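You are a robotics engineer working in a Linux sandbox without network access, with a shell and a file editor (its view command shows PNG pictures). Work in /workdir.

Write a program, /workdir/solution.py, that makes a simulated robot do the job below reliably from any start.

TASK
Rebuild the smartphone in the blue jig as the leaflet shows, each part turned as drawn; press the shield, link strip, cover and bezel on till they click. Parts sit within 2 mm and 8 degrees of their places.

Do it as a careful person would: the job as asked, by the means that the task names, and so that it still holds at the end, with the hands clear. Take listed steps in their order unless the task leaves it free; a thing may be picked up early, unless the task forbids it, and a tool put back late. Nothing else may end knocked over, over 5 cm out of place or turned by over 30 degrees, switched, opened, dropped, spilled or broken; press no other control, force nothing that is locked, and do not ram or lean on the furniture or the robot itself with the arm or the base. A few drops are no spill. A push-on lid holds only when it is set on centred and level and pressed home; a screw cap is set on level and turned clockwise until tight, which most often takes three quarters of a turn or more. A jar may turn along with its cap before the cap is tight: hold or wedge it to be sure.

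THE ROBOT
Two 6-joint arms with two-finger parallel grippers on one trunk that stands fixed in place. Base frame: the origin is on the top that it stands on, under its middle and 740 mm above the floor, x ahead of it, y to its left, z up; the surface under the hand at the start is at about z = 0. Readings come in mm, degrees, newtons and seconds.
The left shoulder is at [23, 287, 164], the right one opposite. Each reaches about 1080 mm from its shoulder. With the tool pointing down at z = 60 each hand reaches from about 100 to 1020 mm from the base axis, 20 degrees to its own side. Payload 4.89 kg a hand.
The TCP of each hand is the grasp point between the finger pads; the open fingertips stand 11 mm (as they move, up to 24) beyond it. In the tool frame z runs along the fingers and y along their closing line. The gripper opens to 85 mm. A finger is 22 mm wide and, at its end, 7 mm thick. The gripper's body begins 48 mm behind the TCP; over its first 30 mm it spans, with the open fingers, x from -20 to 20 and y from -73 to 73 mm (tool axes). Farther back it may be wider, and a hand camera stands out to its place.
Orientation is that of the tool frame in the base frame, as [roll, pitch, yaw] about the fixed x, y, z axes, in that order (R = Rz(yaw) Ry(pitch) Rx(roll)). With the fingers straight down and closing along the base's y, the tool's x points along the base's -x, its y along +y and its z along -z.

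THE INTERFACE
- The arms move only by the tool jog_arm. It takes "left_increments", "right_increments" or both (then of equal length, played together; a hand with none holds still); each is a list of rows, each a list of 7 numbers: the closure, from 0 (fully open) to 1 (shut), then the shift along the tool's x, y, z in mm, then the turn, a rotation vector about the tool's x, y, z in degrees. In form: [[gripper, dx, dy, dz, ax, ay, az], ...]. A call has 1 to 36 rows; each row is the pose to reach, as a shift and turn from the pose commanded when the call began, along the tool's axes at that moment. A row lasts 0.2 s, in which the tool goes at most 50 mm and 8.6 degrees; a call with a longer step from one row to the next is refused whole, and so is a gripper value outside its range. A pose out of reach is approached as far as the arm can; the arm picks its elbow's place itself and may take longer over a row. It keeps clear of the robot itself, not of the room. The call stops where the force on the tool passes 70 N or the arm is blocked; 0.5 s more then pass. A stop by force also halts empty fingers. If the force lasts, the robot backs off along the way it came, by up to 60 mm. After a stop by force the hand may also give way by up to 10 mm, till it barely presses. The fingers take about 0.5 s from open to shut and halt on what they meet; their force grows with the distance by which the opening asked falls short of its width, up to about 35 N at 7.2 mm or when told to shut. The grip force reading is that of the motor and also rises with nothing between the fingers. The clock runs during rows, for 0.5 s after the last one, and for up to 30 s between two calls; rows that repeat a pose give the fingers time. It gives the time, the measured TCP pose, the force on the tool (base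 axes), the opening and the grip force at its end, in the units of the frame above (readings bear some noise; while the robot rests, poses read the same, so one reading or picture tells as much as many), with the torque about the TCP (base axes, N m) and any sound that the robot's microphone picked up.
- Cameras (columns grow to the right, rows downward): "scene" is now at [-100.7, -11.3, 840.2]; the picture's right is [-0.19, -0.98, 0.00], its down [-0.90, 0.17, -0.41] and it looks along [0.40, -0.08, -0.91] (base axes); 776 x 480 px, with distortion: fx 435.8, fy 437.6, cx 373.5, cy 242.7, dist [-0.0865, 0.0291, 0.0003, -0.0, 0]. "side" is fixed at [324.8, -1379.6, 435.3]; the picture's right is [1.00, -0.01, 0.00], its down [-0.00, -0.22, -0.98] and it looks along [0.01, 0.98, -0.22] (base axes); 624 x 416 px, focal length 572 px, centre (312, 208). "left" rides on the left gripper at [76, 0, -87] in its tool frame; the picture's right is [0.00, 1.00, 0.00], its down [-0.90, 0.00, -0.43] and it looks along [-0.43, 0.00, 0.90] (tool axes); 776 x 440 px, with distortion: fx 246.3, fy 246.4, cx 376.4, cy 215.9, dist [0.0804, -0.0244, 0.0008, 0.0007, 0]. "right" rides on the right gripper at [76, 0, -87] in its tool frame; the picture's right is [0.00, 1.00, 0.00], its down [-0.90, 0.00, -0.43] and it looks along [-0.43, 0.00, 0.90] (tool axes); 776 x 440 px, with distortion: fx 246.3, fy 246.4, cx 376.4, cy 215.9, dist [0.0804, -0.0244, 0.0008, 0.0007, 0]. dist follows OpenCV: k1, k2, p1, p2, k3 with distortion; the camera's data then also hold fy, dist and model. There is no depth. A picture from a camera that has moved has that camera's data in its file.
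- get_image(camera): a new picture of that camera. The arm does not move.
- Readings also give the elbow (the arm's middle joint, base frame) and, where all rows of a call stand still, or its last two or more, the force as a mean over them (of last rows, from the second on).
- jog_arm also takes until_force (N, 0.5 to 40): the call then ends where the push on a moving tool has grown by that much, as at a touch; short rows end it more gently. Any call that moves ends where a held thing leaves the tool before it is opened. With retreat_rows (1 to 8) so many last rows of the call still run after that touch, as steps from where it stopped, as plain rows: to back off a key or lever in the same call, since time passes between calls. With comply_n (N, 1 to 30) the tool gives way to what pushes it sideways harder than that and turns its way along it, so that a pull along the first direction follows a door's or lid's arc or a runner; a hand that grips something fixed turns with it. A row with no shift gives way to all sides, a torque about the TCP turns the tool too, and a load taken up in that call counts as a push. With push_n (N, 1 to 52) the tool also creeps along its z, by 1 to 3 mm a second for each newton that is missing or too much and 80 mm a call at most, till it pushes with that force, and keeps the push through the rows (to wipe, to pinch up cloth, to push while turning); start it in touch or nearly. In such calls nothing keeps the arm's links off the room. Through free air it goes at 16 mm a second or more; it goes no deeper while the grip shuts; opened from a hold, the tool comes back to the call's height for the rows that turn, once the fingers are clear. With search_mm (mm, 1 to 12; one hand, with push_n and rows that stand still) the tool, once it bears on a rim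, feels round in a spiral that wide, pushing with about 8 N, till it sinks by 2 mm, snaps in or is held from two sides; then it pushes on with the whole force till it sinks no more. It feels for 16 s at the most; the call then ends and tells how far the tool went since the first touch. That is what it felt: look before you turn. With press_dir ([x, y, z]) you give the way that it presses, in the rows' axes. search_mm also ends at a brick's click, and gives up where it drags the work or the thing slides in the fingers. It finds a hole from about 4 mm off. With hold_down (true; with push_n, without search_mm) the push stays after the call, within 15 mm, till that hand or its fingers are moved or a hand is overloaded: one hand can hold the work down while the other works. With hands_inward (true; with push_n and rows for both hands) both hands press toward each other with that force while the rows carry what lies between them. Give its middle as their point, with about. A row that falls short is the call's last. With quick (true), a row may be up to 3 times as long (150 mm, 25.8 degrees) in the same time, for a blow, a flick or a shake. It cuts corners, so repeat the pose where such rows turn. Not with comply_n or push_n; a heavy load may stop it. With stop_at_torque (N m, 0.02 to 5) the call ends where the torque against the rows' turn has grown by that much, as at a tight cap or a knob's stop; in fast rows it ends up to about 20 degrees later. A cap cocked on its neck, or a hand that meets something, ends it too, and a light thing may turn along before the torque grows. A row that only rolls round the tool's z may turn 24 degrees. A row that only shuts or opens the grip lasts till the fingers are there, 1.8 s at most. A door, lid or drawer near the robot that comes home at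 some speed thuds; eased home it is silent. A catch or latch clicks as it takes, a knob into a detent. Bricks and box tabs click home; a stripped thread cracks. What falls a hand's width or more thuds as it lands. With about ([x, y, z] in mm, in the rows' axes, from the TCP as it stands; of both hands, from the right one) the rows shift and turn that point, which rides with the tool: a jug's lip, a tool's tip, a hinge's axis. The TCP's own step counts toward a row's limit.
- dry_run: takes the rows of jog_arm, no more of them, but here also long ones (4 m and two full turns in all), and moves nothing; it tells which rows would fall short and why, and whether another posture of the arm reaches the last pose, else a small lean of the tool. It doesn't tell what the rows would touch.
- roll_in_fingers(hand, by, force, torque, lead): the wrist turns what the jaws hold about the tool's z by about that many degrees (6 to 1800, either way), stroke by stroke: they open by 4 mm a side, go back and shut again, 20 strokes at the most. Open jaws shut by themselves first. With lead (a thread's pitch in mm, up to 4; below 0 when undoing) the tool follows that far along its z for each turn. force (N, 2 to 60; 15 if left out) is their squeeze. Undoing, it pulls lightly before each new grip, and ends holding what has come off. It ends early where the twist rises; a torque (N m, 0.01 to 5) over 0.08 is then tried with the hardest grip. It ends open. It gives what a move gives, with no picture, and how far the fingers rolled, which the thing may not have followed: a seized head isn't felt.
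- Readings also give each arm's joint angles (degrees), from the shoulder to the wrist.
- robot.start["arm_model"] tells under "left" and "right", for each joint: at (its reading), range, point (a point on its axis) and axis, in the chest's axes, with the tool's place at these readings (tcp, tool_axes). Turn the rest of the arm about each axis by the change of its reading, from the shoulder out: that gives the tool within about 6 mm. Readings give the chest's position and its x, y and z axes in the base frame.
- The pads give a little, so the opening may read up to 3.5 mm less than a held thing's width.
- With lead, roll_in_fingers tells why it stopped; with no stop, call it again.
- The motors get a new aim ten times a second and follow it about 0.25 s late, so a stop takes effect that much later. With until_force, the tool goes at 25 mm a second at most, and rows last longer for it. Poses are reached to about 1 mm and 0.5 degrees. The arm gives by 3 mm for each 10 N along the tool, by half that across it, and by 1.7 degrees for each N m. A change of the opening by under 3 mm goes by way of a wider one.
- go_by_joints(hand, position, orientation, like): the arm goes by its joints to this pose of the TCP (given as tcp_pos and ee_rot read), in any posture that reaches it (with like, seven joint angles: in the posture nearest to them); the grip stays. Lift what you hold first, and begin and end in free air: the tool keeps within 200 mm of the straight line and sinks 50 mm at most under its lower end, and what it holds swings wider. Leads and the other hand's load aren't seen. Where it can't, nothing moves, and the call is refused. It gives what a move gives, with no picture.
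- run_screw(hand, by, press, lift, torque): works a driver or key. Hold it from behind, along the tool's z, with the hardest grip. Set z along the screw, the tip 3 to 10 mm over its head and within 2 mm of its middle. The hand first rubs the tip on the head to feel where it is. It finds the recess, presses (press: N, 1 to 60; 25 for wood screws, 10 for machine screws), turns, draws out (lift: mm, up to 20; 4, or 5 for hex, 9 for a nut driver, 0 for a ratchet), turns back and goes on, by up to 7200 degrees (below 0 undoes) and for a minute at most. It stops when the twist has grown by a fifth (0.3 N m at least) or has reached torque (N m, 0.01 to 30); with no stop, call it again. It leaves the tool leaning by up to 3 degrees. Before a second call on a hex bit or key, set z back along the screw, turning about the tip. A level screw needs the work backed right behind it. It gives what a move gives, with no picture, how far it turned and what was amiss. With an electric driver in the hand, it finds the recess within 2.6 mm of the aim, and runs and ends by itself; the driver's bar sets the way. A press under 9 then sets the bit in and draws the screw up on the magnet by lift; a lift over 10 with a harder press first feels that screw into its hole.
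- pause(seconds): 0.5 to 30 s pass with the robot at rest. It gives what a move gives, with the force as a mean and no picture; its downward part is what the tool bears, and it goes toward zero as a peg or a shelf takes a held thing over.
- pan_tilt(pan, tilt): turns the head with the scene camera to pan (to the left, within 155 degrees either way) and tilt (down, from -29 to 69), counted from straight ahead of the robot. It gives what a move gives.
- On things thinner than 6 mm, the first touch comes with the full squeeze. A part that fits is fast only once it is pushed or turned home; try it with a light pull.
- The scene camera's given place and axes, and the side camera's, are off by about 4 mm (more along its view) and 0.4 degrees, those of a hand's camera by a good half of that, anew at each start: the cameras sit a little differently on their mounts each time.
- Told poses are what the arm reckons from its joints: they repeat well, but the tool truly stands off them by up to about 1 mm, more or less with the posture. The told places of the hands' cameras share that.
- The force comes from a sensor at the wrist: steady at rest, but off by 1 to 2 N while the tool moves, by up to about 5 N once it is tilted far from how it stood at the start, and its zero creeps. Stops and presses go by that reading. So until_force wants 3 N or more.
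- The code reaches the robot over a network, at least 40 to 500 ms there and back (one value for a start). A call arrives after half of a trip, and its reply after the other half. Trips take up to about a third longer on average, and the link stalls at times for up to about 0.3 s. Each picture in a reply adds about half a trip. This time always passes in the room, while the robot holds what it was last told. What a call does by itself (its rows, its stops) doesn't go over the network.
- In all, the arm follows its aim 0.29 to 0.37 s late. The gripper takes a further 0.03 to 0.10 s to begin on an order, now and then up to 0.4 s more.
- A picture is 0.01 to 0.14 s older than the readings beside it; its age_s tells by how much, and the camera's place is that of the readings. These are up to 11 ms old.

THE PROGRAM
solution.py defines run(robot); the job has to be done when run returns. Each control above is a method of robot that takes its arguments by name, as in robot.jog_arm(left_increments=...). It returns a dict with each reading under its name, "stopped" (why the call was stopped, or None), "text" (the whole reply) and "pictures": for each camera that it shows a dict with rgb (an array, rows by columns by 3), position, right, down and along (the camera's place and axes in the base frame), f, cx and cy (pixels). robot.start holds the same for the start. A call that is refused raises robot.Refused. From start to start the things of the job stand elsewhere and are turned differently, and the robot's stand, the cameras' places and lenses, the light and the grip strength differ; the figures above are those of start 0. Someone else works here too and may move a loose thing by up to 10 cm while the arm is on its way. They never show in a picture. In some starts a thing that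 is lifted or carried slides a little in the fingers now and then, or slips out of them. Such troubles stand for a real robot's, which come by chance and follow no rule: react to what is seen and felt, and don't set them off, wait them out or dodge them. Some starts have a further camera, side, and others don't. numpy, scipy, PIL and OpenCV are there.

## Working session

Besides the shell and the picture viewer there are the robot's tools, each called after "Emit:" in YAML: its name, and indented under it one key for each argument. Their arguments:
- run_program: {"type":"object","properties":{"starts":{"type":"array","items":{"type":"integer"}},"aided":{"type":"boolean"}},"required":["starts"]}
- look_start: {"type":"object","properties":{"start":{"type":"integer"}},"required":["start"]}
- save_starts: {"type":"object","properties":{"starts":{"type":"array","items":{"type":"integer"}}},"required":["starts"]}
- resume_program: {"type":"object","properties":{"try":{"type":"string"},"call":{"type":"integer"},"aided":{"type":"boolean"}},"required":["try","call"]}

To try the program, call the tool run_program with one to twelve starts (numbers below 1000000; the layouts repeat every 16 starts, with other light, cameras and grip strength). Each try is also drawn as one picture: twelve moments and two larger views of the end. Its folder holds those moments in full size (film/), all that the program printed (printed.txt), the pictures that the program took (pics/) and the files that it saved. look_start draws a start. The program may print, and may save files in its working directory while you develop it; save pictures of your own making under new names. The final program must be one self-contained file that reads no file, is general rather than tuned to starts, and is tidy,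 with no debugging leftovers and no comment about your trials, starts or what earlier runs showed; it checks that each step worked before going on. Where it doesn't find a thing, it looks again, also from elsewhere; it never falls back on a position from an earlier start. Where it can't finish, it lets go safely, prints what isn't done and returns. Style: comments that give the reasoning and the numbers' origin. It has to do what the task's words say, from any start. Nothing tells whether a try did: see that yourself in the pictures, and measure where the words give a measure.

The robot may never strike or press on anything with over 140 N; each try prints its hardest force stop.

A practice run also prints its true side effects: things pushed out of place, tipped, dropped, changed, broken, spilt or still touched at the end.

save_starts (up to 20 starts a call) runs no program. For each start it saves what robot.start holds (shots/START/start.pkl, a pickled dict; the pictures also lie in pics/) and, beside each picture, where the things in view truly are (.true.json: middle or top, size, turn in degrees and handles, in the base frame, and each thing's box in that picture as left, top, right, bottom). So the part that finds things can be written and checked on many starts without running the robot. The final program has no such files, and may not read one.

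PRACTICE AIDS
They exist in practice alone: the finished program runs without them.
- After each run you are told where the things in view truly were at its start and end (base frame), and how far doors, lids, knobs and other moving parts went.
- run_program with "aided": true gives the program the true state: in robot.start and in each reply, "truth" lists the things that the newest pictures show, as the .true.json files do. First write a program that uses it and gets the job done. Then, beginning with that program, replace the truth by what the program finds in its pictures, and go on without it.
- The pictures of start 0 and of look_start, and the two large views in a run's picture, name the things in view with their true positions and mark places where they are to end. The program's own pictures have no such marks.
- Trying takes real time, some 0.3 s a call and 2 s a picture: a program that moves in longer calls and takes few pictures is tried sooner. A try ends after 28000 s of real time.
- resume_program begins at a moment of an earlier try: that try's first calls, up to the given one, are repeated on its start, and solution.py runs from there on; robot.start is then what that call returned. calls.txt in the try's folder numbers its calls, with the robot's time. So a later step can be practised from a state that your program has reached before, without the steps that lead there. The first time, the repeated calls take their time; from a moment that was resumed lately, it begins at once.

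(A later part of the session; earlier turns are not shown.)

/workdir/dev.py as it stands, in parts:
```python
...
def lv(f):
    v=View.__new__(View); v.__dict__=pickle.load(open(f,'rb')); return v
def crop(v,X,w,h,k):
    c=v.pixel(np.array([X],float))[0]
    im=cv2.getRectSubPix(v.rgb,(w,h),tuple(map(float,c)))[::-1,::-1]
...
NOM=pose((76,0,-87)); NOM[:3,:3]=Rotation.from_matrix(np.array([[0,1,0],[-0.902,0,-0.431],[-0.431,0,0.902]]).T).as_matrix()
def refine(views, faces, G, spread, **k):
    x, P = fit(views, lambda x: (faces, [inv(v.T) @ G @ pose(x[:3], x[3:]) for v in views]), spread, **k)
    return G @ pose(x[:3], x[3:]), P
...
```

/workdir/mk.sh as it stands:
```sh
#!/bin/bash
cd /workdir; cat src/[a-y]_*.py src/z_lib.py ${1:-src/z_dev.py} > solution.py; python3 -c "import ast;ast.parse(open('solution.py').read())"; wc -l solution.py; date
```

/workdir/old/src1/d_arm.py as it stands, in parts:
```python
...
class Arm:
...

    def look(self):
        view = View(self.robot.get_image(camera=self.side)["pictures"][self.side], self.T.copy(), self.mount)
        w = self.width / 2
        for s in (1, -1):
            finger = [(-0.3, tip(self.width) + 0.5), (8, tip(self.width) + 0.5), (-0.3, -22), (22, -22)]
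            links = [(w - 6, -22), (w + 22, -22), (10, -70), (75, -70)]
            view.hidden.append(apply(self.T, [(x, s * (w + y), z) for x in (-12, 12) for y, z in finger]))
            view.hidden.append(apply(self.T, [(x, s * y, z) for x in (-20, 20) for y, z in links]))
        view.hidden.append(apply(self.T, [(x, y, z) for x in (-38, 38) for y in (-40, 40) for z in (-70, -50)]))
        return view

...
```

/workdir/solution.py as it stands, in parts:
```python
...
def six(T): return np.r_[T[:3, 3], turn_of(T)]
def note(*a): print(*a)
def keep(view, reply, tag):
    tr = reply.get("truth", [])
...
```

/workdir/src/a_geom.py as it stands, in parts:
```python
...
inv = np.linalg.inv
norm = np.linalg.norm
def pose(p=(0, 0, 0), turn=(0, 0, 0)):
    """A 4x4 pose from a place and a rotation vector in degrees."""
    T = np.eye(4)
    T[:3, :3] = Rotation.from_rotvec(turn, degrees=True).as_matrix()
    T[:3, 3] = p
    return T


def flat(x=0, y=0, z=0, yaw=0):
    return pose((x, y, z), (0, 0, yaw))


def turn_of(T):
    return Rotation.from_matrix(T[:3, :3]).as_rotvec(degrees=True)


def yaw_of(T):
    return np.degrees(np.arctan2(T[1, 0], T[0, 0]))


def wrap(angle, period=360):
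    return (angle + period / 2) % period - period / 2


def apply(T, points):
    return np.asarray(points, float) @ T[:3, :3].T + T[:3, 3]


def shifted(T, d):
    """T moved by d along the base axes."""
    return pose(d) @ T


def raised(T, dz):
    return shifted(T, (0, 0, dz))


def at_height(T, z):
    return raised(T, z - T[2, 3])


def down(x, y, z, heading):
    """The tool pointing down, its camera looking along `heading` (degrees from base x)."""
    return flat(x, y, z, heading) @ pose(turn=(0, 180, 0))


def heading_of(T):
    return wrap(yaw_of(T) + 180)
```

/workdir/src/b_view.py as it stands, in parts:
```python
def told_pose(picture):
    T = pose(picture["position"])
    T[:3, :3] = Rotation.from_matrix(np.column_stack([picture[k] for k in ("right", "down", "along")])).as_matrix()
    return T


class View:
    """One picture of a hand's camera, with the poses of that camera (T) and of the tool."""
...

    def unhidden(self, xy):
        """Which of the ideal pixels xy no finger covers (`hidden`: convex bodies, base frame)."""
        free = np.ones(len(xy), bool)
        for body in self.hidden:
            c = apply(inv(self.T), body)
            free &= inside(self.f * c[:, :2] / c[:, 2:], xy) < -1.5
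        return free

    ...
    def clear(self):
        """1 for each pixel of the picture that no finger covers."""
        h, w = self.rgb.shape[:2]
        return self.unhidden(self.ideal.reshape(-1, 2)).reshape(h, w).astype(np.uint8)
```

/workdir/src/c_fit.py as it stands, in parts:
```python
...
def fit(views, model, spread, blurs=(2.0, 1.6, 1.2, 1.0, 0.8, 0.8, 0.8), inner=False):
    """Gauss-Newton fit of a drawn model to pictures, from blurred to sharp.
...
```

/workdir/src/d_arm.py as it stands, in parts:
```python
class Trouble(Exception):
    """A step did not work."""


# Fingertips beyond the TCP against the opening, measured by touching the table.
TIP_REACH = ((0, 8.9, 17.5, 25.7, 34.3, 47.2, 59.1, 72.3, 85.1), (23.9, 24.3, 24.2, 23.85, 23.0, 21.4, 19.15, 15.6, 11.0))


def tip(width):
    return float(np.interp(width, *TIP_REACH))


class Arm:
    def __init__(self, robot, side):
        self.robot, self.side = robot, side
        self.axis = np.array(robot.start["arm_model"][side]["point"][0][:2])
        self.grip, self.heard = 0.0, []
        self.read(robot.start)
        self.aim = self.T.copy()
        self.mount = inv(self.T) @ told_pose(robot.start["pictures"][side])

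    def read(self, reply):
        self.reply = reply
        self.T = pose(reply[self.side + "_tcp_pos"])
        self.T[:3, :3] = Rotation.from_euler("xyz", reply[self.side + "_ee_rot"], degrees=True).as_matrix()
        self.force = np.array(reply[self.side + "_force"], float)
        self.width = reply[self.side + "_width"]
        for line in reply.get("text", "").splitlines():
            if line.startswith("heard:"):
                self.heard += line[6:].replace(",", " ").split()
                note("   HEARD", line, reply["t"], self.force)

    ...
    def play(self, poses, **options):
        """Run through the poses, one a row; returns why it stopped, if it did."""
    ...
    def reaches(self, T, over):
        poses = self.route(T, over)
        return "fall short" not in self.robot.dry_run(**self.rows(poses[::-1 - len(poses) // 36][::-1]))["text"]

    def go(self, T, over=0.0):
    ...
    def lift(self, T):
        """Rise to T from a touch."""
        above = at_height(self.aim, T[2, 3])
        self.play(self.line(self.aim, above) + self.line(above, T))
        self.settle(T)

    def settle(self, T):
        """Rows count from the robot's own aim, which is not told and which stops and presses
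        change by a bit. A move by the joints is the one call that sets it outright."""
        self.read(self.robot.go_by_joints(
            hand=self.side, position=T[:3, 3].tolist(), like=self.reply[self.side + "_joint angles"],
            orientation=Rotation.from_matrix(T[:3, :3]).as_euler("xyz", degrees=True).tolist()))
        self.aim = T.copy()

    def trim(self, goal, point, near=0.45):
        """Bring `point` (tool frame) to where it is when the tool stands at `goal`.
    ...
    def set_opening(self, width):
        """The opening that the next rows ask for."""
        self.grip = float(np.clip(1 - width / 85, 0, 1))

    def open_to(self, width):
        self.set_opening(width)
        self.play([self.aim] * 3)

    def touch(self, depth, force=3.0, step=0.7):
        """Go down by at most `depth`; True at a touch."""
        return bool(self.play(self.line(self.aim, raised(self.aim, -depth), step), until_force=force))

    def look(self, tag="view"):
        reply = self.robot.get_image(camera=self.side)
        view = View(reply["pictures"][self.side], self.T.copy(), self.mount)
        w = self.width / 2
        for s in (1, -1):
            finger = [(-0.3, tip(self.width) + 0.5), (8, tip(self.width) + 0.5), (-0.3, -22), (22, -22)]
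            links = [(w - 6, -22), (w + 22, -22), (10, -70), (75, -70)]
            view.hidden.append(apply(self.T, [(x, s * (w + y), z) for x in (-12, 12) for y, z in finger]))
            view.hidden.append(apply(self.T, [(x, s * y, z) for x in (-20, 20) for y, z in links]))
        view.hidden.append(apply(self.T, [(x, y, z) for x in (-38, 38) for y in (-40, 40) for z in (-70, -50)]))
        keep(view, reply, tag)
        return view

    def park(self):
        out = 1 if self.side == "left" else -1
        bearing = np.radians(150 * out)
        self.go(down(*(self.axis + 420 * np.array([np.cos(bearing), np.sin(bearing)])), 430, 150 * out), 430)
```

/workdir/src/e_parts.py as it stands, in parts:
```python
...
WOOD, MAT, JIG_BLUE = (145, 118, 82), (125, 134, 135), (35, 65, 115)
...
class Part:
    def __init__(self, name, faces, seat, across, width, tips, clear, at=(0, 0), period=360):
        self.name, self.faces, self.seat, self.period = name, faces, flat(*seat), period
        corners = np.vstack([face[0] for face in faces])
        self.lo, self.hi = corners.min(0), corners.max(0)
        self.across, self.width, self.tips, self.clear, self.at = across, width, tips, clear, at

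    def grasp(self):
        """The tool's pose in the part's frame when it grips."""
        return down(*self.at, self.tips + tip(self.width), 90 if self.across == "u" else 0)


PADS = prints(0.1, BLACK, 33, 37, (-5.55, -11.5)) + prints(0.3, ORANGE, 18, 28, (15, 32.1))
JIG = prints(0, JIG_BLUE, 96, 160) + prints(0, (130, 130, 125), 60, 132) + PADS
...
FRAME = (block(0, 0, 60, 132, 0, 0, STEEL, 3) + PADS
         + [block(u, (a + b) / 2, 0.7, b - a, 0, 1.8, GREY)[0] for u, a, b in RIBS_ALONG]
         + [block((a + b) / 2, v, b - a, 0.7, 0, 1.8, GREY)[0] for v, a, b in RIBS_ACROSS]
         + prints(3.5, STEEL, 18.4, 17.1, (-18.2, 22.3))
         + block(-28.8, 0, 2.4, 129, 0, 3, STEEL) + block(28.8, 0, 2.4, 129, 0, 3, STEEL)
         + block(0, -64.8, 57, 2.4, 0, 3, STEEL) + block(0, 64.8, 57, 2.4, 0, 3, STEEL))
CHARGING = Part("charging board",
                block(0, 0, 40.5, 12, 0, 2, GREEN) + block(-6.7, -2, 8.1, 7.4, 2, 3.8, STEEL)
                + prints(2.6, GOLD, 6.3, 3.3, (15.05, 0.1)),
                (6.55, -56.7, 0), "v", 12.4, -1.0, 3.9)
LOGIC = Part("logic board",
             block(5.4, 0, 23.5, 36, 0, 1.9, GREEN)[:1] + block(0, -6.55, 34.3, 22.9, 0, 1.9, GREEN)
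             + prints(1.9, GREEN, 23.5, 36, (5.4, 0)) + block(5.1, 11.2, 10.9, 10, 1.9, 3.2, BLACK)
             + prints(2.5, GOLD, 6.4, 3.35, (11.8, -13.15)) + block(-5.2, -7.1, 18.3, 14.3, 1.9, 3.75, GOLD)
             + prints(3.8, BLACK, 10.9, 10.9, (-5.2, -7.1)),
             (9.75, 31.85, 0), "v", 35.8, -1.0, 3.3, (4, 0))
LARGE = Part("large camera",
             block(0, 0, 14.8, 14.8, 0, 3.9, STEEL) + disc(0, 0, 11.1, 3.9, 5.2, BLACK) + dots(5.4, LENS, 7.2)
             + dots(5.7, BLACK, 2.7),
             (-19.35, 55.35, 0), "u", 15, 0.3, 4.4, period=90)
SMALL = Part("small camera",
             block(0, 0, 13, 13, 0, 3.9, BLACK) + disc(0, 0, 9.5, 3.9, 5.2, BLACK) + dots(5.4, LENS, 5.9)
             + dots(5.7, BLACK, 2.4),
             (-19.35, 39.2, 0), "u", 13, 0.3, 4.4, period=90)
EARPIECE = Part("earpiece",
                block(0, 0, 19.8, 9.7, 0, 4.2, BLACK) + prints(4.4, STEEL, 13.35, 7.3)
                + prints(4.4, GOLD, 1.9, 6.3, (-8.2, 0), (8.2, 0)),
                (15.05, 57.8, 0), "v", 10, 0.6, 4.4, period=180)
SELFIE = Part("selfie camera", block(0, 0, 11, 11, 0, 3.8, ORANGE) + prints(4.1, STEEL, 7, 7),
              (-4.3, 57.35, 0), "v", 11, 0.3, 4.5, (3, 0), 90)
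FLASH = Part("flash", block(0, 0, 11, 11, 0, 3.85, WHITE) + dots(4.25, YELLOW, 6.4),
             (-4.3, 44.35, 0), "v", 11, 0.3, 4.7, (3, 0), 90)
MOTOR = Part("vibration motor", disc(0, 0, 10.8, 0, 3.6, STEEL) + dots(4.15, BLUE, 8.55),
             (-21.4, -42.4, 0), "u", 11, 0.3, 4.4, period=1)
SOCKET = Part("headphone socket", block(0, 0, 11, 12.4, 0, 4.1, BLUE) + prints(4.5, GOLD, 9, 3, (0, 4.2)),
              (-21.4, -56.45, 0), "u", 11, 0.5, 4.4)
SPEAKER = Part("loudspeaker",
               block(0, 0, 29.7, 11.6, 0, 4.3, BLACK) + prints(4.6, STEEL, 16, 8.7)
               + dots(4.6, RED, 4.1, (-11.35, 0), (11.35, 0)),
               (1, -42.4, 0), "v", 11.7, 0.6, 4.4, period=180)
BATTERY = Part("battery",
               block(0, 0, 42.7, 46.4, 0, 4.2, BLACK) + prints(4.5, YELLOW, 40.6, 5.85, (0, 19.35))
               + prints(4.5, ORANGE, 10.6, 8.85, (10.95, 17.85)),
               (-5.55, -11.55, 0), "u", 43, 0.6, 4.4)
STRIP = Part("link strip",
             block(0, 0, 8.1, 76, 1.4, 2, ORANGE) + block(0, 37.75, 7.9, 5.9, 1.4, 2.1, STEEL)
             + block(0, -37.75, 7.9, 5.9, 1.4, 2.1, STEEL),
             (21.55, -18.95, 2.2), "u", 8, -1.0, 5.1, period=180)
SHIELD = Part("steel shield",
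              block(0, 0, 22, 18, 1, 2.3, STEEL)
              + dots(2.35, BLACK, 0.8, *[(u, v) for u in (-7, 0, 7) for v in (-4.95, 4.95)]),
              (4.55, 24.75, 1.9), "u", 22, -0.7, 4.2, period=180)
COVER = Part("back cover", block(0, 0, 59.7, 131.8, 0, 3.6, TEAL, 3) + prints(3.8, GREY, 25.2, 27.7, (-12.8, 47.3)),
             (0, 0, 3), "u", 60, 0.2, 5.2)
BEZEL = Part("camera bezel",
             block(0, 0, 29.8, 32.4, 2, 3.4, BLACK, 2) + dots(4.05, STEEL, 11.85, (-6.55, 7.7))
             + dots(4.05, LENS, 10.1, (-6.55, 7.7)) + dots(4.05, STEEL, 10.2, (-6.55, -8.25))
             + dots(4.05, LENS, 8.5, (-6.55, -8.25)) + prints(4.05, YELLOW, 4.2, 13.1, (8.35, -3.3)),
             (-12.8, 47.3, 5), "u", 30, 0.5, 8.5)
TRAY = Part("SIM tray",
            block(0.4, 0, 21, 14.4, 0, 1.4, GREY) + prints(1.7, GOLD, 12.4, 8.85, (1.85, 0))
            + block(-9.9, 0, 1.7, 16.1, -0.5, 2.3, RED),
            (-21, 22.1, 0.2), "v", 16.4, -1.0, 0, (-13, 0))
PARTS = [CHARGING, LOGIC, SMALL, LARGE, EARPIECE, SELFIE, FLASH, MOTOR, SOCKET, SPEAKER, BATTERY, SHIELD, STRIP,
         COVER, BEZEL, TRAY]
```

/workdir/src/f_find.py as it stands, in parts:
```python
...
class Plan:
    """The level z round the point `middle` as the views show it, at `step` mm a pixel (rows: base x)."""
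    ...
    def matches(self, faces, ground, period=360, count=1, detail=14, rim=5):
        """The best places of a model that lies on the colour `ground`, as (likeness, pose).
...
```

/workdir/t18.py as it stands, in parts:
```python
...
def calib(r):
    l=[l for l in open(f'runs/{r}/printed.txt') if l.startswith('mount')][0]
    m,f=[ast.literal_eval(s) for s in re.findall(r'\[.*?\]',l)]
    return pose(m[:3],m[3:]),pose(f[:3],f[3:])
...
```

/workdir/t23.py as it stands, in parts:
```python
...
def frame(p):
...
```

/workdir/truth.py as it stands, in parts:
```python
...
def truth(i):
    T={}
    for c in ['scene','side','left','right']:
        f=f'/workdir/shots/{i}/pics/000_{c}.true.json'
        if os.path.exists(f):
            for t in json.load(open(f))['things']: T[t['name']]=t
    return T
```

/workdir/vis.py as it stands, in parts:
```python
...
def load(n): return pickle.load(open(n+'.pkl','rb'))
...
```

View /workdir/tmp/a.png

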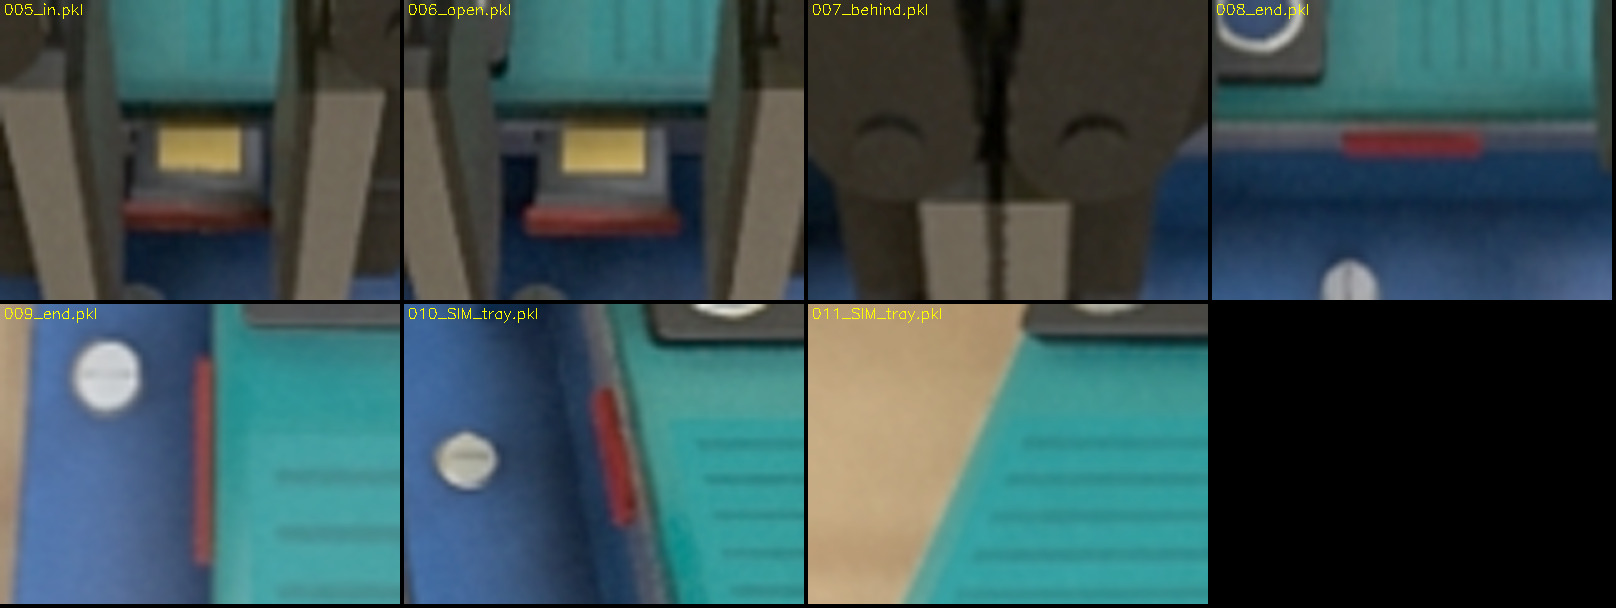

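```bash
cd /workdir; df -h . | tail -1; du -sh runs; cp -r src old/src2
python3 - <<'E'
import re
s=open('src/e_parts.py').read()
# seats at the height at which the fit finds a part that is home
for old,new in [("(6.55, -56.7, 0)","(6.55, -56.7, 0.45)"),("(9.75, 31.85, 0)","(9.75, 31.85, 0.6)"),("(-19.35, 55.35, 0)","(-19.35, 55.35, 0.7)"),
 ("(-19.35, 39.2, 0)","(-19.35, 39.2, 0.95)"),("(15.05, 57.8, 0)","(15.05, 57.8, 0.55)"),("(-4.3, 57.35, 0)","(-4.3, 57.35, 0.9)"),("(-4.3, 44.35, 0)","(-4.3, 44.35, 0.8)"),
 ("(-21.4, -42.4, 0)","(-21.4, -42.4, 0.75)"),("(-21.4, -56.45, 0)","(-21.4, -56.45, 0.65)"),("(1, -42.4, 0)","(1, -42.4, 0.55)"),("(-5.55, -11.55, 0)","(-5.55, -11.55, 0.7)"),
 ("(21.55, -18.95, 2.2)","(21.55, -18.95, 2.8)"),("(4.55, 24.75, 1.9)","(4.55, 24.75, 3)"),("(0, 0, 3), ","(0, 0, 3.45), "),("(-12.8, 47.3, 5)","(-12.8, 47.3, 6.6)")]:
    assert s.count(old)==1,old; s=s.replace(old,new)
s=s.replace("""PARTS = [CHARGING, LOGIC, SMALL, LARGE, EARPIECE, SELFIE, FLASH, MOTOR, SOCKET, SPEAKER, BATTERY, SHIELD, STRIP,
         COVER, BEZEL, TRAY]""","""PARTS = [CHARGING, LOGIC, SMALL, LARGE, EARPIECE, SELFIE, FLASH, SOCKET, MOTOR, SPEAKER, BATTERY, SHIELD, STRIP,
         COVER, BEZEL, TRAY]
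CLICKS = {SHIELD: (4.55, 24.75, 5.4, 0), STRIP: (23.3, -19, 5.2, 90), COVER: (0, 0, 7.1, 0), BEZEL: (-12.8, 47.3, 10.1, 0)}""")
s=s.replace("""        self.lo, self.hi = corners.min(0), corners.max(0)
""","""        self.lo, self.hi = corners.min(0), corners.max(0)
        self.radius = norm(self.hi[:2])
""")
s=s.replace("""    def grasp(self):""","""    def box(self, margin=0):
        return np.array([(u, v, z) for z in (self.hi[2] + margin, 0) for u in (self.lo[0] - margin, self.hi[0] + margin)
                         for v in (self.lo[1] - margin, self.hi[1] + margin)])

    def grasp(self):""")
open('src/e_parts.py','w').write(s)
s=open('src/d_arm.py').read()
s=s.replace('def look(self, tag="view"):','def look(self):').replace('keep(view, reply, tag)','keep(view, reply)')
s=s.replace('''        for line in reply.get("text", "").splitlines():''','''        watch(self, reply)
        for line in reply.get("text", "").splitlines():''')
open('src/d_arm.py','w').write(s)
E
cat > src/g_work.py <<'E'


POST = -9.5  # the top of the posts on which the parts wait, from the frame's floor
TRAVEL = 66  # TCP height for travel: the fingertips pass 19 mm over the frame's floor
EDGE = np.array([11, 0, tip(0)])  # the shut fingers' edge on the camera's side
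CHECK_POSES = [down(u, 35, 42, 90) for u in (-90, 90)]  # each shows the whole phone, 72 degrees apart


def spot(view, part, G, reach, rivals=()):
    """The part's pose on G's level as the view shows it, within `reach` of G."""
    plan = Plan([view], G[:2, 3], G[2, 3] + part.hi[2], [2 * (part.radius + reach)] * 2, 0.7)
    ground = np.median(plan.rgb, (0, 1))

    def best(p):
        return plan.matches(p.faces, ground, p.period, detail=20, rim=3)[0]
    likeness, H = best(part)
    note(" spot", round(likeness, 2), six(H)[[0, 1, 2, 5]])
    if likeness < 0.5:
        raise NotThere("it is not to be seen there")
    if likeness < 0.8:
        for rival in rivals:
            if rival is not part and 0.5 < rival.radius / part.radius < 2:
                other, R = best(rival)
                if other > likeness and norm(R[:2, 3] - H[:2, 3]) < max(part.radius, rival.radius):
                    raise NotThere(f"what lies there looks more like the {rival.name}")
    return raised(H, -part.hi[2])


def crossing(views, points):
    """Where the rays from two views' cameras through the points meet, and by how much they miss."""
    a, b = (view.T[:3, 3] for view in views)
    p, q = points[0] - a, points[1] - b
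    s, t = np.linalg.lstsq(np.column_stack([p, -q]), b - a, rcond=None)[0]
    return a + s * p, norm(a + s * p - b - t * q)


class Hand(Arm):
    """An arm at work on the phone; `frame` is the frame's floor as this arm reckons it."""

    def calibrate(self, F):
        """Feel the height of the frame's floor, then fit the frame and the camera's mount to
        seven views. Half a turn of the wrist tells a shifted camera from a shifted frame, and
        the views from the sides tell a turned camera from a shifted one."""
        self.set_opening(85)
        self.go(F @ down(0, 30, 110, 90), 400)
        likeness, F = Plan([self.look()], F[:2, 3], F[2, 3], (240, 240), 1).matches(JIG, WOOD, detail=60)[0]
        note("jig", likeness, six(F))
        if likeness < 0.4:
            raise NotThere("the jig is not there")
        self.set_opening(0)
        above = F @ down(-5.5, -11.5, 42, 90)
        self.go(raised(above, -8), TRAVEL)
        if not self.touch(20):
            raise Trouble("the frame's floor was not felt")
        F = at_height(F, self.T[2, 3] - tip(0) - 0.1)
        self.lift(above)
        views = []
        for u, v, heading in ((-90, 35, 90), (0, 35, 90), (90, 35, 90), (65, 0, 0), (0, 0, 0), (-65, 0, 180), (0, 0, 180)):
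            self.set_opening(0 if heading == 90 else 85)
            self.go(F @ down(u, v, 42, heading))
            views.append(self.look())
        for faces, blurs in ((PADS, (6, 5, 4, 3, 2, 1.5)), (FRAME, (1.2, 1, 0.8, 0.8))):
            def model(x):
                return faces, [inv(view.tool @ self.mount @ pose(x[:3], x[3:6])) @ F @ flat(x[6], x[7], 0, x[8])
                               for view in views]
            x, _ = fit(views, model, [3, 3, 3, 0.5, 0.5, 0.5, 5, 5, 5], blurs)
            self.mount, F = self.mount @ pose(x[:3], x[3:6]), F @ flat(x[6], x[7], 0, x[8])
        self.frame = F
        note("mount", six(self.mount).round(3).tolist(), "frame", six(F).round(3).tolist())

    def top_view(self, part, G):
        """A pose from which the camera looks straight down on the part; None if the part is out of reach."""
        over = at_height(G @ part.grasp(), TRAVEL + part.radius / 2)
        if self.reaches(G @ part.grasp(), TRAVEL):
            for turn in (0, -90, 90, 180):
                T = over @ pose(turn=(0, 0, turn)) @ pose((part.radius / 2 - 70, 0, 0))
                clear_of_leaflet = T[0, 3] < max(self.frame[0, 3] + 60, G[0, 3] + 25)
                if clear_of_leaflet and self.reaches(T, TRAVEL):
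                    return T
        return None

    def measure(self, part, G, top, rivals):
        """The part's pose from a view straight down and a slanted one from over its grasp."""
        self.set_opening(part.width + 24)
        self.go(top, TRAVEL)
        views = [self.look()]
        A = spot(views[0], part, G, 20, rivals)
        A = A @ flat(yaw=wrap(yaw_of(G) - yaw_of(A)) // 1 - wrap(wrap(yaw_of(G) - yaw_of(A)) // 1, part.period))
        self.go(at_height(A @ part.grasp(), TRAVEL))
        views.append(self.look())
        B = spot(views[1], part, A, 20)
        middle, miss = crossing(views, [apply(T, (0, 0, part.hi[2])) for T in (A, B)])
        if miss > 4 or not -8 < middle[2] < TRAVEL - 25:
            raise NotThere("the two views of it disagree")
        G = flat(*middle[:2], middle[2] - part.hi[2], yaw_of(A))
        G = refine(views, part.faces, G, [3, 3, 3, 0, 0, 5 * (part.period > 1)], blurs=(4, 3, 2, 1.5, 1, 0.8, 0.8))
        note(part.name, "at", six(G)[[0, 1, 2, 5]], "rough", middle[2] - part.hi[2], miss, true(views[1], part))
        return G

    def slip(self, part, held):
        """How far the held part lies from `held` (its pose in the tool) along the tool's y and z."""
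        def model(x):
            return part.faces, [inv(self.mount) @ pose((0, x[0], x[1])) @ held]
        return fit([self.look()], model, [1, 2], inner=True)[0]

    def check_grip(self, part):
        if abs(self.width - part.width) > 1.3:
            raise Trouble("it is not in the fingers")

    def pick(self, part, G):
        """Grip the part at G and lift it; returns its pose in the tool's frame."""
        post = self.frame[2, 3] + POST
        if abs(G[2, 3] - post) < 2:
            G = at_height(G, post)
            T = G @ part.grasp()
        else:
            T = raised(G @ part.grasp(), max(0, 0.3 - part.tips))
        self.set_opening(part.width + 6)
        self.go(raised(T, 7))
        if self.touch(7, 4, 1.4):
            note("   TOUCHED", self.T[2, 3] - T[2, 3])
            self.play([raised(self.aim, 0.5)] * 2)
        self.open_to(part.width - 2.5)
        self.check_grip(part)
        self.source = self.aim
        held, nominal = inv(self.T) @ G, inv(part.grasp())
        note(" grip", self.width, self.force, "off", (held - nominal)[:3, 3])
        held[1, 3], held[:3, :3] = nominal[1, 3], nominal[:3, :3]  # the pads centre and square it
        self.gripped = self.slip(part, held)
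        return held

    def carry(self, part, held, G):
        """Bring the part to G, low over the phone so that a fall is short; returns its pose in the tool."""
        self.go(G @ inv(held), self.frame[2, 3] + 13 + tip(part.width))
        self.check_grip(part)
        slid = self.slip(part, held) - self.gripped
        note(" in hand", self.gripped, slid, self.width, true(VIEWS[-1], part), six(self.T @ held)[[0, 1, 2, 5]])
        if abs(slid[1]) > 1.0:
            note("   SLID")
            held = pose((0, 0, slid[1])) @ held
        return held

    def place(self, part, held):
        def release():
            T = self.frame @ raised(part.seat, 1.5) @ inv(held)
            return at_height(T, max(T[2, 3], self.frame[2, 3] + part.clear + tip(part.width)))
        held = self.carry(part, held, raised(release(), 5) @ held)
        T = release()
        T = spoil(self, part, T)
        self.go(T)
        self.trim(T, held[:3, 3], 0.55)
        self.check_grip(part)
        note(" release at", six(inv(self.frame @ part.seat) @ self.T @ held), self.force)
        self.heard.clear()
        self.open_to(part.width + 3)
        self.source = None
        self.play(self.line(self.aim, raised(T, 12)))

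    def inspect(self, part, fitted=None):
        """Where the part lies against its seat. A push may have shifted the frame in the jig: given
        the parts fitted so far, the frame is first measured anew by what they leave uncovered."""
        views = []
        self.set_opening(0)
        for T in CHECK_POSES:
            self.go(self.frame @ T, TRAVEL)
            views.append(self.look())
        if fitted is not None and COVER not in fitted + [part]:
            covered = [apply(self.frame @ p.seat, p.box(1)) for p in fitted + [part]]
            F = refine([view.without(covered) for view in views], FRAME, self.frame, [0.5, 0.5, 0, 0, 0, 0.5], blurs=(1, 0.8, 0.8))
            note(" frame moved", six(inv(self.frame) @ F)[[0, 1, 5]])
            self.frame = F
        seat = self.frame @ part.seat
        off = inv(seat) @ refine(views, part.faces, seat, [2, 2, 2, 4, 4 * (part is not STRIP), 4], inner=True)
        note(" lies", six(off), "rise", (apply(off, part.box()[:4]) - part.box()[:4])[:, 2], true(views[0], part))
        return off

    def bear_on(self, T, point):
        """Bring the shut fingers down to a touch near T; returns the way back. `point` is what touches."""
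        self.set_opening(0)
        above = self.frame @ at_height(down(*apply(inv(self.frame) @ T, point), heading_of(inv(self.frame) @ T)), 45)
        self.go(above, TRAVEL)
        self.play(self.line(above, raised(T, 8)) + [raised(T, 3.5)] * 3)
        if not self.touch(8):
            self.lift(above)
            raise Trouble("nothing was felt where it should lie")
        return above

    def nudge(self, part, off):
        """Drag a part that rests on a rib into its pocket with the fingers' edge."""
        reach = np.maximum(part.hi[:2] - (9, 6), 0)
        spots = np.array([(a * reach[0], b * reach[1], 0) for a in (-1, 1) for b in (-1, 1)])
        rises = (apply(off, part.box()[:4]) - part.box()[:4])[:, 2]
        uphill = np.array([rises @ (-1, -1, 1, 1), rises @ (-1, 1, -1, 1), 0]) / 2
        ways = (spots - apply(off, spots)) * (1, 1, 0) - 0.5 * uphill
        k = np.argmax(norm(ways, axis=1))
        point = apply(part.seat @ off, spots[k] + (0, 0, part.hi[2]))
        T = self.frame @ down(0, 0, 0, 90) @ pose(turn=(0, -20, 0))
        above = self.bear_on(shifted(T, apply(self.frame, point) - apply(T, EDGE)), EDGE)
        a = apply(inv(self.frame) @ self.T, EDGE)
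        way = self.frame[:3, :3] @ ways[k] * (min(norm(ways[k]), 2) + 1.5) / norm(ways[k])
        end = shifted(self.aim, way)
        self.play([self.aim] * 4 + self.line(self.aim, end, 0.5) + [end] * 3, push_n=6, press_dir=(-self.aim[2, :3]).tolist())
        note(" NUDGED", spots[k], ways[k], "from", a, "to", apply(inv(self.frame) @ self.T, EDGE), self.force)
        self.lift(above)

    def click(self, part):
        """Press the part with the flat of the shut fingers; True once it has clicked."""
        u, v, home, heading = CLICKS[part]
        above = self.bear_on(self.frame @ down(u, v, home + 1 + tip(0), heading), (0, 0, tip(0)))

        def height():
            return self.T[2, 3] - tip(0) - self.frame[2, 3] - home
        note(" touch", height(), self.heard)
        for force in (6, 9, 12):
            if "snap" not in self.heard:
                self.play([self.aim] * 6, push_n=force)
                note(" press", force, height(), self.heard)
        clicked = self.heard[-1:] == ["snap"] or height() < -0.1
        self.lift(above)
        return clicked

    def seat(self, part, fitted):
        """See that the part which was let go is home, and help it there."""
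        for attempt in range(6):
            off = self.inspect(part, fitted if attempt else None)
            if norm(off[:2, 3]) > 4.5:
                break
            if part in CLICKS:
                if np.abs(apply(off, part.box()) - part.box())[4:, :2].max() < 2 and self.click(part):
                    return
            elif np.abs(apply(off, part.box()) - part.box())[:4, 2].max() < 0.95:
                return
            self.nudge(part, off)
        raise Trouble("it does not sit in its place")

    def slide_in(self, held):
        """Put the SIM tray's nose into the slot, let go, and push the tray home from behind."""
        def nose_at(u, dv=0, dz=0):
            return self.frame @ flat(u - 11, TRAY.seat[1, 3] + dv, TRAY.seat[2, 3] + dz)
        held = self.carry(TRAY, held, nose_at(-35, 0, 3))
        for dv, dz in ((0, 0), (0, -0.6), (0, 0.6), (-0.8, 0), (0.8, 0), (0, -1.2), (0, 1.2)):
            before, inside_slot = (nose_at(u, dv, dz) @ inv(held) for u in (-33, -19))
            self.lift(before)
            self.trim(before, held[:3, 3])
            self.play(self.line(self.aim, inside_slot, 0.7) + [inside_slot] * 2, until_force=4)
            self.check_grip(TRAY)
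            nose = apply(inv(self.frame) @ self.T @ held, (11, 0, 0))
            note(" nose", dv, dz, nose, self.force)
            if nose[0] > -23:
                break
            self.play(self.line(self.aim, shifted(self.aim, self.frame[:3, 0] * (-33 - nose[0])), 2))
        else:
            raise Trouble("it does not go into its slot")
        self.open_to(TRAY.width + 6)
        self.source = None
        behind, home = (self.frame @ down(u, TRAY.seat[1, 3], tip(0) - 2, 0) for u in (-58, -40))
        self.lift(behind)
        self.open_to(0)
        self.play(self.line(behind, home, 0.7), until_force=5)
        note(" pushed", apply(inv(self.frame) @ self.T, (-11, 0, tip(0))), self.force)
        self.play(self.line(self.aim, behind, 4))
        self.lift(at_height(behind, TRAVEL))
        self.go(self.frame @ down(-30, 95, 40, 90), TRAVEL)
        cap = self.frame @ TRAY.seat @ flat(-9.9, 0, 2.3)
        plan = Plan([self.look()], cap[:2, 3], cap[2, 3], (40, 40), 0.25)
        red = np.argwhere(plan.rgb[..., 0] > 1.5 * plan.rgb[..., 1:].max(2)) * plan.step + plan.corner
        note(" cap", len(red) * plan.step ** 2, red.mean(0) - cap[:2, 3])
        if len(red) * plan.step ** 2 < 8 or norm(red.mean(0) - cap[:2, 3]) > 1.5:
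            raise Trouble("its red cap is not at the frame's wall")

    def let_go(self):
        """Open the hand, with a held part back where it was taken, and rise."""
        self.lift(at_height(self.aim, max(self.aim[2, 3], TRAVEL))) if self.source is not None else None
        if self.source is not None and self.width > 85 * (1 - self.grip) + 1:
            self.go(raised(self.source, 7), TRAVEL)
            self.touch(6.5, 4, 1.4)
        self.source = None
        self.open_to(self.width + 6)
        self.lift(down(*self.aim[:2, 3], max(self.aim[2, 3], TRAVEL), heading_of(self.aim)))
E
cat > src/h_job.py <<'E'


class Job:
    def __init__(self, robot):
        self.robot = robot
        self.left, self.right = Hand(robot, "left"), Hand(robot, "right")
        self.hand, self.fitted, self.seen = None, [], []

    def use(self, hand):
        """One arm works at a time; the other waits folded back, out of its way."""
        if self.hand not in (None, hand):
            self.hand.park()
        self.hand = hand
        return hand

    def find_jig(self):
        for pan, tilt in ((-10, 62), (15, 55), (-35, 55)):
            self.robot.pan_tilt(pan=pan, tilt=tilt)
            picture = self.robot.get_image(camera="scene")["pictures"]["scene"]
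            plan = Plan([View(picture, np.eye(4), told_pose(picture))], (400, 0), 23, (700, 1200), 2)
            likeness, F = plan.matches(JIG, WOOD, detail=28)[0]
            note("scene", likeness, six(F))
            if likeness > 0.5:
                return F
        raise Trouble("the blue jig is not to be seen")

    def prepare(self):
        for hand in (self.left, self.right):
            hand.settle(hand.T)
            hand.park()
        F = self.find_jig()
        for hand in (self.right, self.left):
            self.use(hand).calibrate(F)
        self.survey([-20])

    def survey(self, rows):
        """Map the table on both sides of the jig from above."""
        hand, views = self.use(self.left), []
        x, y = hand.frame[:2, 3]
        hand.set_opening(85)
        for k, dx in enumerate(rows):
            for dy in np.arange(300, -381, -85)[::(-1) ** k]:
                T = down(x + dx, y + dy, 120, -90)
                if hand.reaches(T, 120):
                    hand.go(T, 120)
                    views.append(hand.look())
        self.plan = Plan(views, (x - 30, y - 30), 17, (440, 840), 1.2)
        self.first = not self.seen

    def guesses(self, part):
        found = [G for likeness, G in self.plan.matches(part.faces, MAT, part.period, 8)]
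        if self.first:
            found = [G for G in found if (np.abs(apply(inv(self.left.frame), G[:3, 3])[:2]) > (48, 80)).any()
                     and all(norm(G[:2, 3] - H[:2, 3]) > p.radius for p, H in self.seen if p is not part)]
        return [at_height(G, self.left.frame[2, 3] + POST) for G in found[:3]]

    def upright(self, part, G):
        """Of the turns in which the part looks the same, the one nearest to its neighbour's."""
        beside = min([H for p, H in self.seen] + [self.left.frame], key=lambda H: norm(H[:2, 3] - G[:2, 3]) + 999 * (H is self.left.frame))
        return flat(*G[:3, 3], yaw_of(beside) + wrap(yaw_of(G) - yaw_of(beside), part.period))

    def locate(self, part):
        rivals = [p for p in PARTS if p not in self.fitted]
        for rows in (None, [-20], [-110, 40]):
            if rows:
                self.survey(rows)
            for G in self.guesses(part):
                G = self.upright(part, G)
                note("guess", part.name, six(G)[[0, 1, 5]])
                for hand in (self.hand, self.right if self.hand is self.left else self.left):
                    top = self.use(hand).top_view(part, G)
                    if top is not None:
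                        try:
                            G = hand.measure(part, G, top, rivals)
                            self.seen.append((part, G))
                            return G
                        except NotThere as trouble:
                            note(" NOT THERE", trouble)
                            break
        raise NotThere("it is nowhere to be seen")

    def install(self, part):
        for _ in range(4):
            G = self.locate(part)
            try:
                held = self.hand.pick(part, G)
                if part is TRAY:
                    self.hand.slide_in(held)
                else:
                    self.hand.place(part, held)
                    self.hand.seat(part, self.fitted)
                self.fitted.append(part)
                return
            except Trouble as trouble:
                print(f"{part.name}: {trouble}")
                note("TROUBLE", trouble)
                self.hand.let_go()
        raise Trouble("it could not be fitted")


def run(robot):
    job = Job(robot)
    try:
        job.prepare()
        for part in PARTS:
            mark(job, part)
            job.install(part)
        print("The phone is rebuilt.")
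    except (Trouble, robot.Refused) as trouble:
        print(f"Stopped: {trouble}. Not fitted:", ", ".join(p.name for p in PARTS if p not in job.fitted))
    if job.hand:
        job.hand.let_go()
        job.hand.park()
E
python3 - <<'E'
s=open('/workdir/src/d_arm.py').read()
s=s.replace('''    """A step did not work."""
''','''    """A step did not work."""


class NotThere(Trouble):
    """What was looked for is not where it seemed to be."""
''').replace("self.grip, self.heard = 0.0, []","self.grip, self.heard, self.source = 0.0, [], None")
open('/workdir/src/d_arm.py','w').write(s)
s=open('/workdir/src/b_view.py').read()
s=s.replace('''    def unhidden(self''','''    def without(self, bodies):
        view = copy(self)
        view.hidden = self.hidden + bodies
        return view

    def unhidden(self''')
open('/workdir/src/b_view.py','w').write(s)
s=open('/workdir/src/a_geom.py').read()
open('/workdir/src/a_geom.py','w').write("from copy import copy\n\n"+s)
E
cat > src/z_lib.py <<'E'


import pickle, sys, time
np.set_printoptions(suppress=True, linewidth=200, precision=2)
VIEWS, NOW, LAST, SPOIL = [], {"t": 0, "part": "start", "n": 0}, {}, {}
TRUE = {"flash": "flash module", "battery": "flat battery", "SIM tray": "sim tray"}
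def six(T): return np.r_[T[:3, 3], turn_of(T)]
def note(*a):
    with open("log.txt", "a") as f: print(f"{NOW['t']:.0f}", *[round(float(x), 2) if isinstance(x, float) else x for x in a], file=f)
def things(reply):
    tr = reply.get("truth", [])
    return {t["name"]: t for t in (tr.get("things", []) if isinstance(tr, dict) else tr)}
def watch(arm, reply):
    NOW["t"] = reply.get("t", 0)
    s = reply.get("stopped")
    if s and "as much as was asked" not in s: note("   STOPPED", s, arm.T[:3, 3], arm.width)
def keep(view, reply):
    view.truth = things(reply); NOW["n"] += 1; VIEWS[:] = [view]
    for k, t in view.truth.items():
        o = LAST.get(k)
        if o and k != TRUE.get(NOW["part"], NOW["part"]) and (norm(np.subtract(o["centre"], t["centre"])) > 2.5 or abs(o["tilt"] - t["tilt"]) > 2): note("   MOVED", k, o["centre"], o["yaw"], "->", t["centre"], t["yaw"], t["tilt"])
        LAST[k] = t
    LAST.pop(TRUE.get(NOW["part"], NOW["part"]), None)
    d = dict(view.__dict__); d["rgb"] = cv2.imencode(".png", view.rgb)[1]
    pickle.dump(d, open(f"{NOW['n']:03d}_{NOW['part'].replace(' ', '_')}_{sys._getframe(2).f_code.co_name}.pkl", "wb"))
def true(v, part):
    t = v.truth.get(TRUE.get(part.name, part.name))
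    return t and (t["centre"], t["yaw"], "tilt", t["tilt"])
def mark(job, part):
    NOW["part"] = part.name; note("=====", part.name, "cpu", time.process_time())
def spoil(hand, part, T):
    if part.name in SPOIL:
        d = SPOIL.pop(part.name); note("   SPOIL", d)
        return shifted(T, hand.frame[:3, :3] @ d)
    return T
E
echo > src/z_dev.py
python3 - <<'E'
s=open('/workdir/dev.py').read()
s=s.replace("v.__dict__=pickle.load(open(f,'rb')); return v","v.__dict__=pickle.load(open(f,'rb'))\n    if v.rgb.ndim<3: v.rgb=cv2.imdecode(v.rgb,1)\n    return v")
s=s.replace("def refine(views, faces, G, spread, **k):","def note(*a): print(*a)\ndef refine2(views, faces, G, spread, **k):")
open('/workdir/dev.py','w').write(s)
E
cat > t36.py <<'E'
exec(open('dev.py').read())
for r in sorted(glob.glob('runs/02[13]_*'))[::2]:
    f=glob.glob(r+'/*scene.pkl'); g=glob.glob(r+'/*jig.pkl')
    if not g: continue
    t=time.time(); l,F=Plan([lv(f[0])], (400, 0), 23, (700, 1200), 2).matches(JIG, WOOD, detail=28)[0]; t1=time.time()
    l2,F2=Plan([lv(g[0])], F[:2, 3], F[2, 3], (240, 240), 1).matches(JIG, WOOD, detail=60)[0]
    print(r,round(l,2),six(F)[[0,1,5]],round(l2,2),six(F2)[[0,1,5]],round(t1-t,1),round(time.time()-t1,1), [x[x.find('frame'):].strip() for x in open(r+'/printed.txt') if x.startswith('mount')])
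E
python3 t36.py
```

```text
/dev/vda        252G  5.0G   77G   7% /
3.0G	runs
runs/021_start100 0.87 [268.1  -32.22 -88.3 ] 0.75 [272.57 -31.89 -88.42] 1.4 2.4 ['frame [277.205, -29.975, 23.3, 0.0, 0.0, -89.91]']
runs/021_start102 0.86 [321.22 -72.06 -88.3 ] 0.76 [323.62 -82.05 -91.58] 1.4 2.4 ['frame [327.139, -79.959, 22.9, 0.0, 0.0, -89.906]', 'frame [326.393, -79.175, 22.7, 0.0, 0.0, -89.781]']
runs/021_start104 0.84 [268.1  -32.22 -88.3 ] 0.75 [276.7  -29.82 -88.42] 1.4 2.5 ['frame [277.083, -29.928, 22.9, 0.0, 0.0, -89.995]', 'frame [276.962, -29.867, 22.7, 0.0, 0.0, -89.978]']
runs/021_start106 0.86 [312.36 -27.8  -88.3 ] 0.77 [325.09 -31.59 -88.42] 1.5 2.4 ['frame [326.999, -30.091, 22.7, 0.0, 0.0, -89.964]', 'frame [327.13, -30.136, 23.1, 0.0, 0.0, -89.991]']
runs/023_start108 0.81 [263.67 -27.8  -88.3 ] 0.75 [274.34 -25.4  -88.42] 1.4 2.3 ['frame [277.129, -30.025, 23.2, -0.0, -0.0, -90.015]']
runs/023_start110 0.82 [272.53 -23.37 -88.3 ] 0.78 [274.93 -31.3  -88.42] 1.3 2.5 ['frame [276.489, -29.623, 22.3, 0.0, 0.0, -89.915]']
runs/023_start112 0.85 [316.79 -85.34 -88.3 ] 0.78 [327.45 -82.94 -88.42] 1.5 2.5 ['frame [327.382, -79.816, 22.9, 0.0, 0.0, -89.886]']
runs/023_start114 0.88 [268.1  -32.22 -88.3 ] 0.81 [274.63 -29.82 -88.42] 1.5 2.7 ['frame [276.417, -29.639, 22.9, 0.0, 0.0, -89.97]']
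runs/023_start116 0.87 [281.38 -27.8  -88.3 ] 0.82 [273.45 -29.53 -91.58] 1.6 2.7 ['frame [276.824, -29.787, 22.6, 0.0, 0.0, -89.945]']
```

```bash
cd /workdir; python3 - <<'E'
s=open('src/e_parts.py').read()
s=s.replace("""    def grasp(self):""","""    def turned_near(self, G, yaw):
        \"\"\"Of the poses in which the part looks as it does at G, the one turned nearest to `yaw`.\"\"\"
        return flat(*G[:3, 3], yaw + wrap(yaw_of(G) - yaw, self.period))

    def grasp(self):""")
open('src/e_parts.py','w').write(s)
s=open('src/g_work.py').read()
a=s.index("        A = spot(views[0]"); b=s.index("        self.go(at_height(A @")
s=s[:a]+"        A = part.turned_near(spot(views[0], part, G, 20, rivals), yaw_of(G))\n"+s[b:]
a=s.index("    def let_go")
s=s[:a]+'''    def rise(self):
        self.lift(down(*self.aim[:2, 3], max(self.aim[2, 3], TRAVEL), heading_of(self.aim)))

    def let_go(self):
        """Open the hand and rise; a part that it still holds goes back to where it was taken."""
        if self.source is not None:
            self.rise()
            if self.width > 85 * (1 - self.grip) + 1:
                self.go(raised(self.source, 7), TRAVEL)
                self.touch(6.5, 4, 1.4)
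        self.source = None
        self.open_to(self.width + 6)
        self.rise()
'''
s=s.replace("self.lift(at_height(behind, TRAVEL))","self.rise()")
s=s.replace('''        self.frame = F
        note("mount"''','''        self.frame = F
        for view in views:
            view.T = view.tool @ self.mount
        scatter = max(norm(refine([view], FRAME, F, [2, 2, 0, 0, 0, 2], blurs=(1.5, 1))[:3, 3] - F[:3, 3]) for view in views)
        note("scatter", scatter)
        note("mount"''')
open('src/g_work.py','w').write(s)
s=open('src/h_job.py').read()
a=s.index("    def upright"); b=s.index("    def locate")
s=s[:a]+'''    def upright(self, part, G):
        """The parts on a mat lie turned alike, so a neighbour tells which way up a symmetric part is."""
        beside = min((H for _, H in self.seen), key=lambda H: norm(H[:2, 3] - G[:2, 3]), default=self.left.frame)
        return part.turned_near(G, yaw_of(beside))

'''+s[b:]
s=s.replace('''            G = self.locate(part)
            try:
''','''            try:
                G = self.locate(part)
''').replace('''raise NotThere("it is nowhere to be seen")''','''raise Trouble("it is nowhere to be seen")''')
open('src/h_job.py','w').write(s)
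E
./mk.sh; python3 -c "import solution"
```

```text
1007 solution.py
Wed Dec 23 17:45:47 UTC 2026
```

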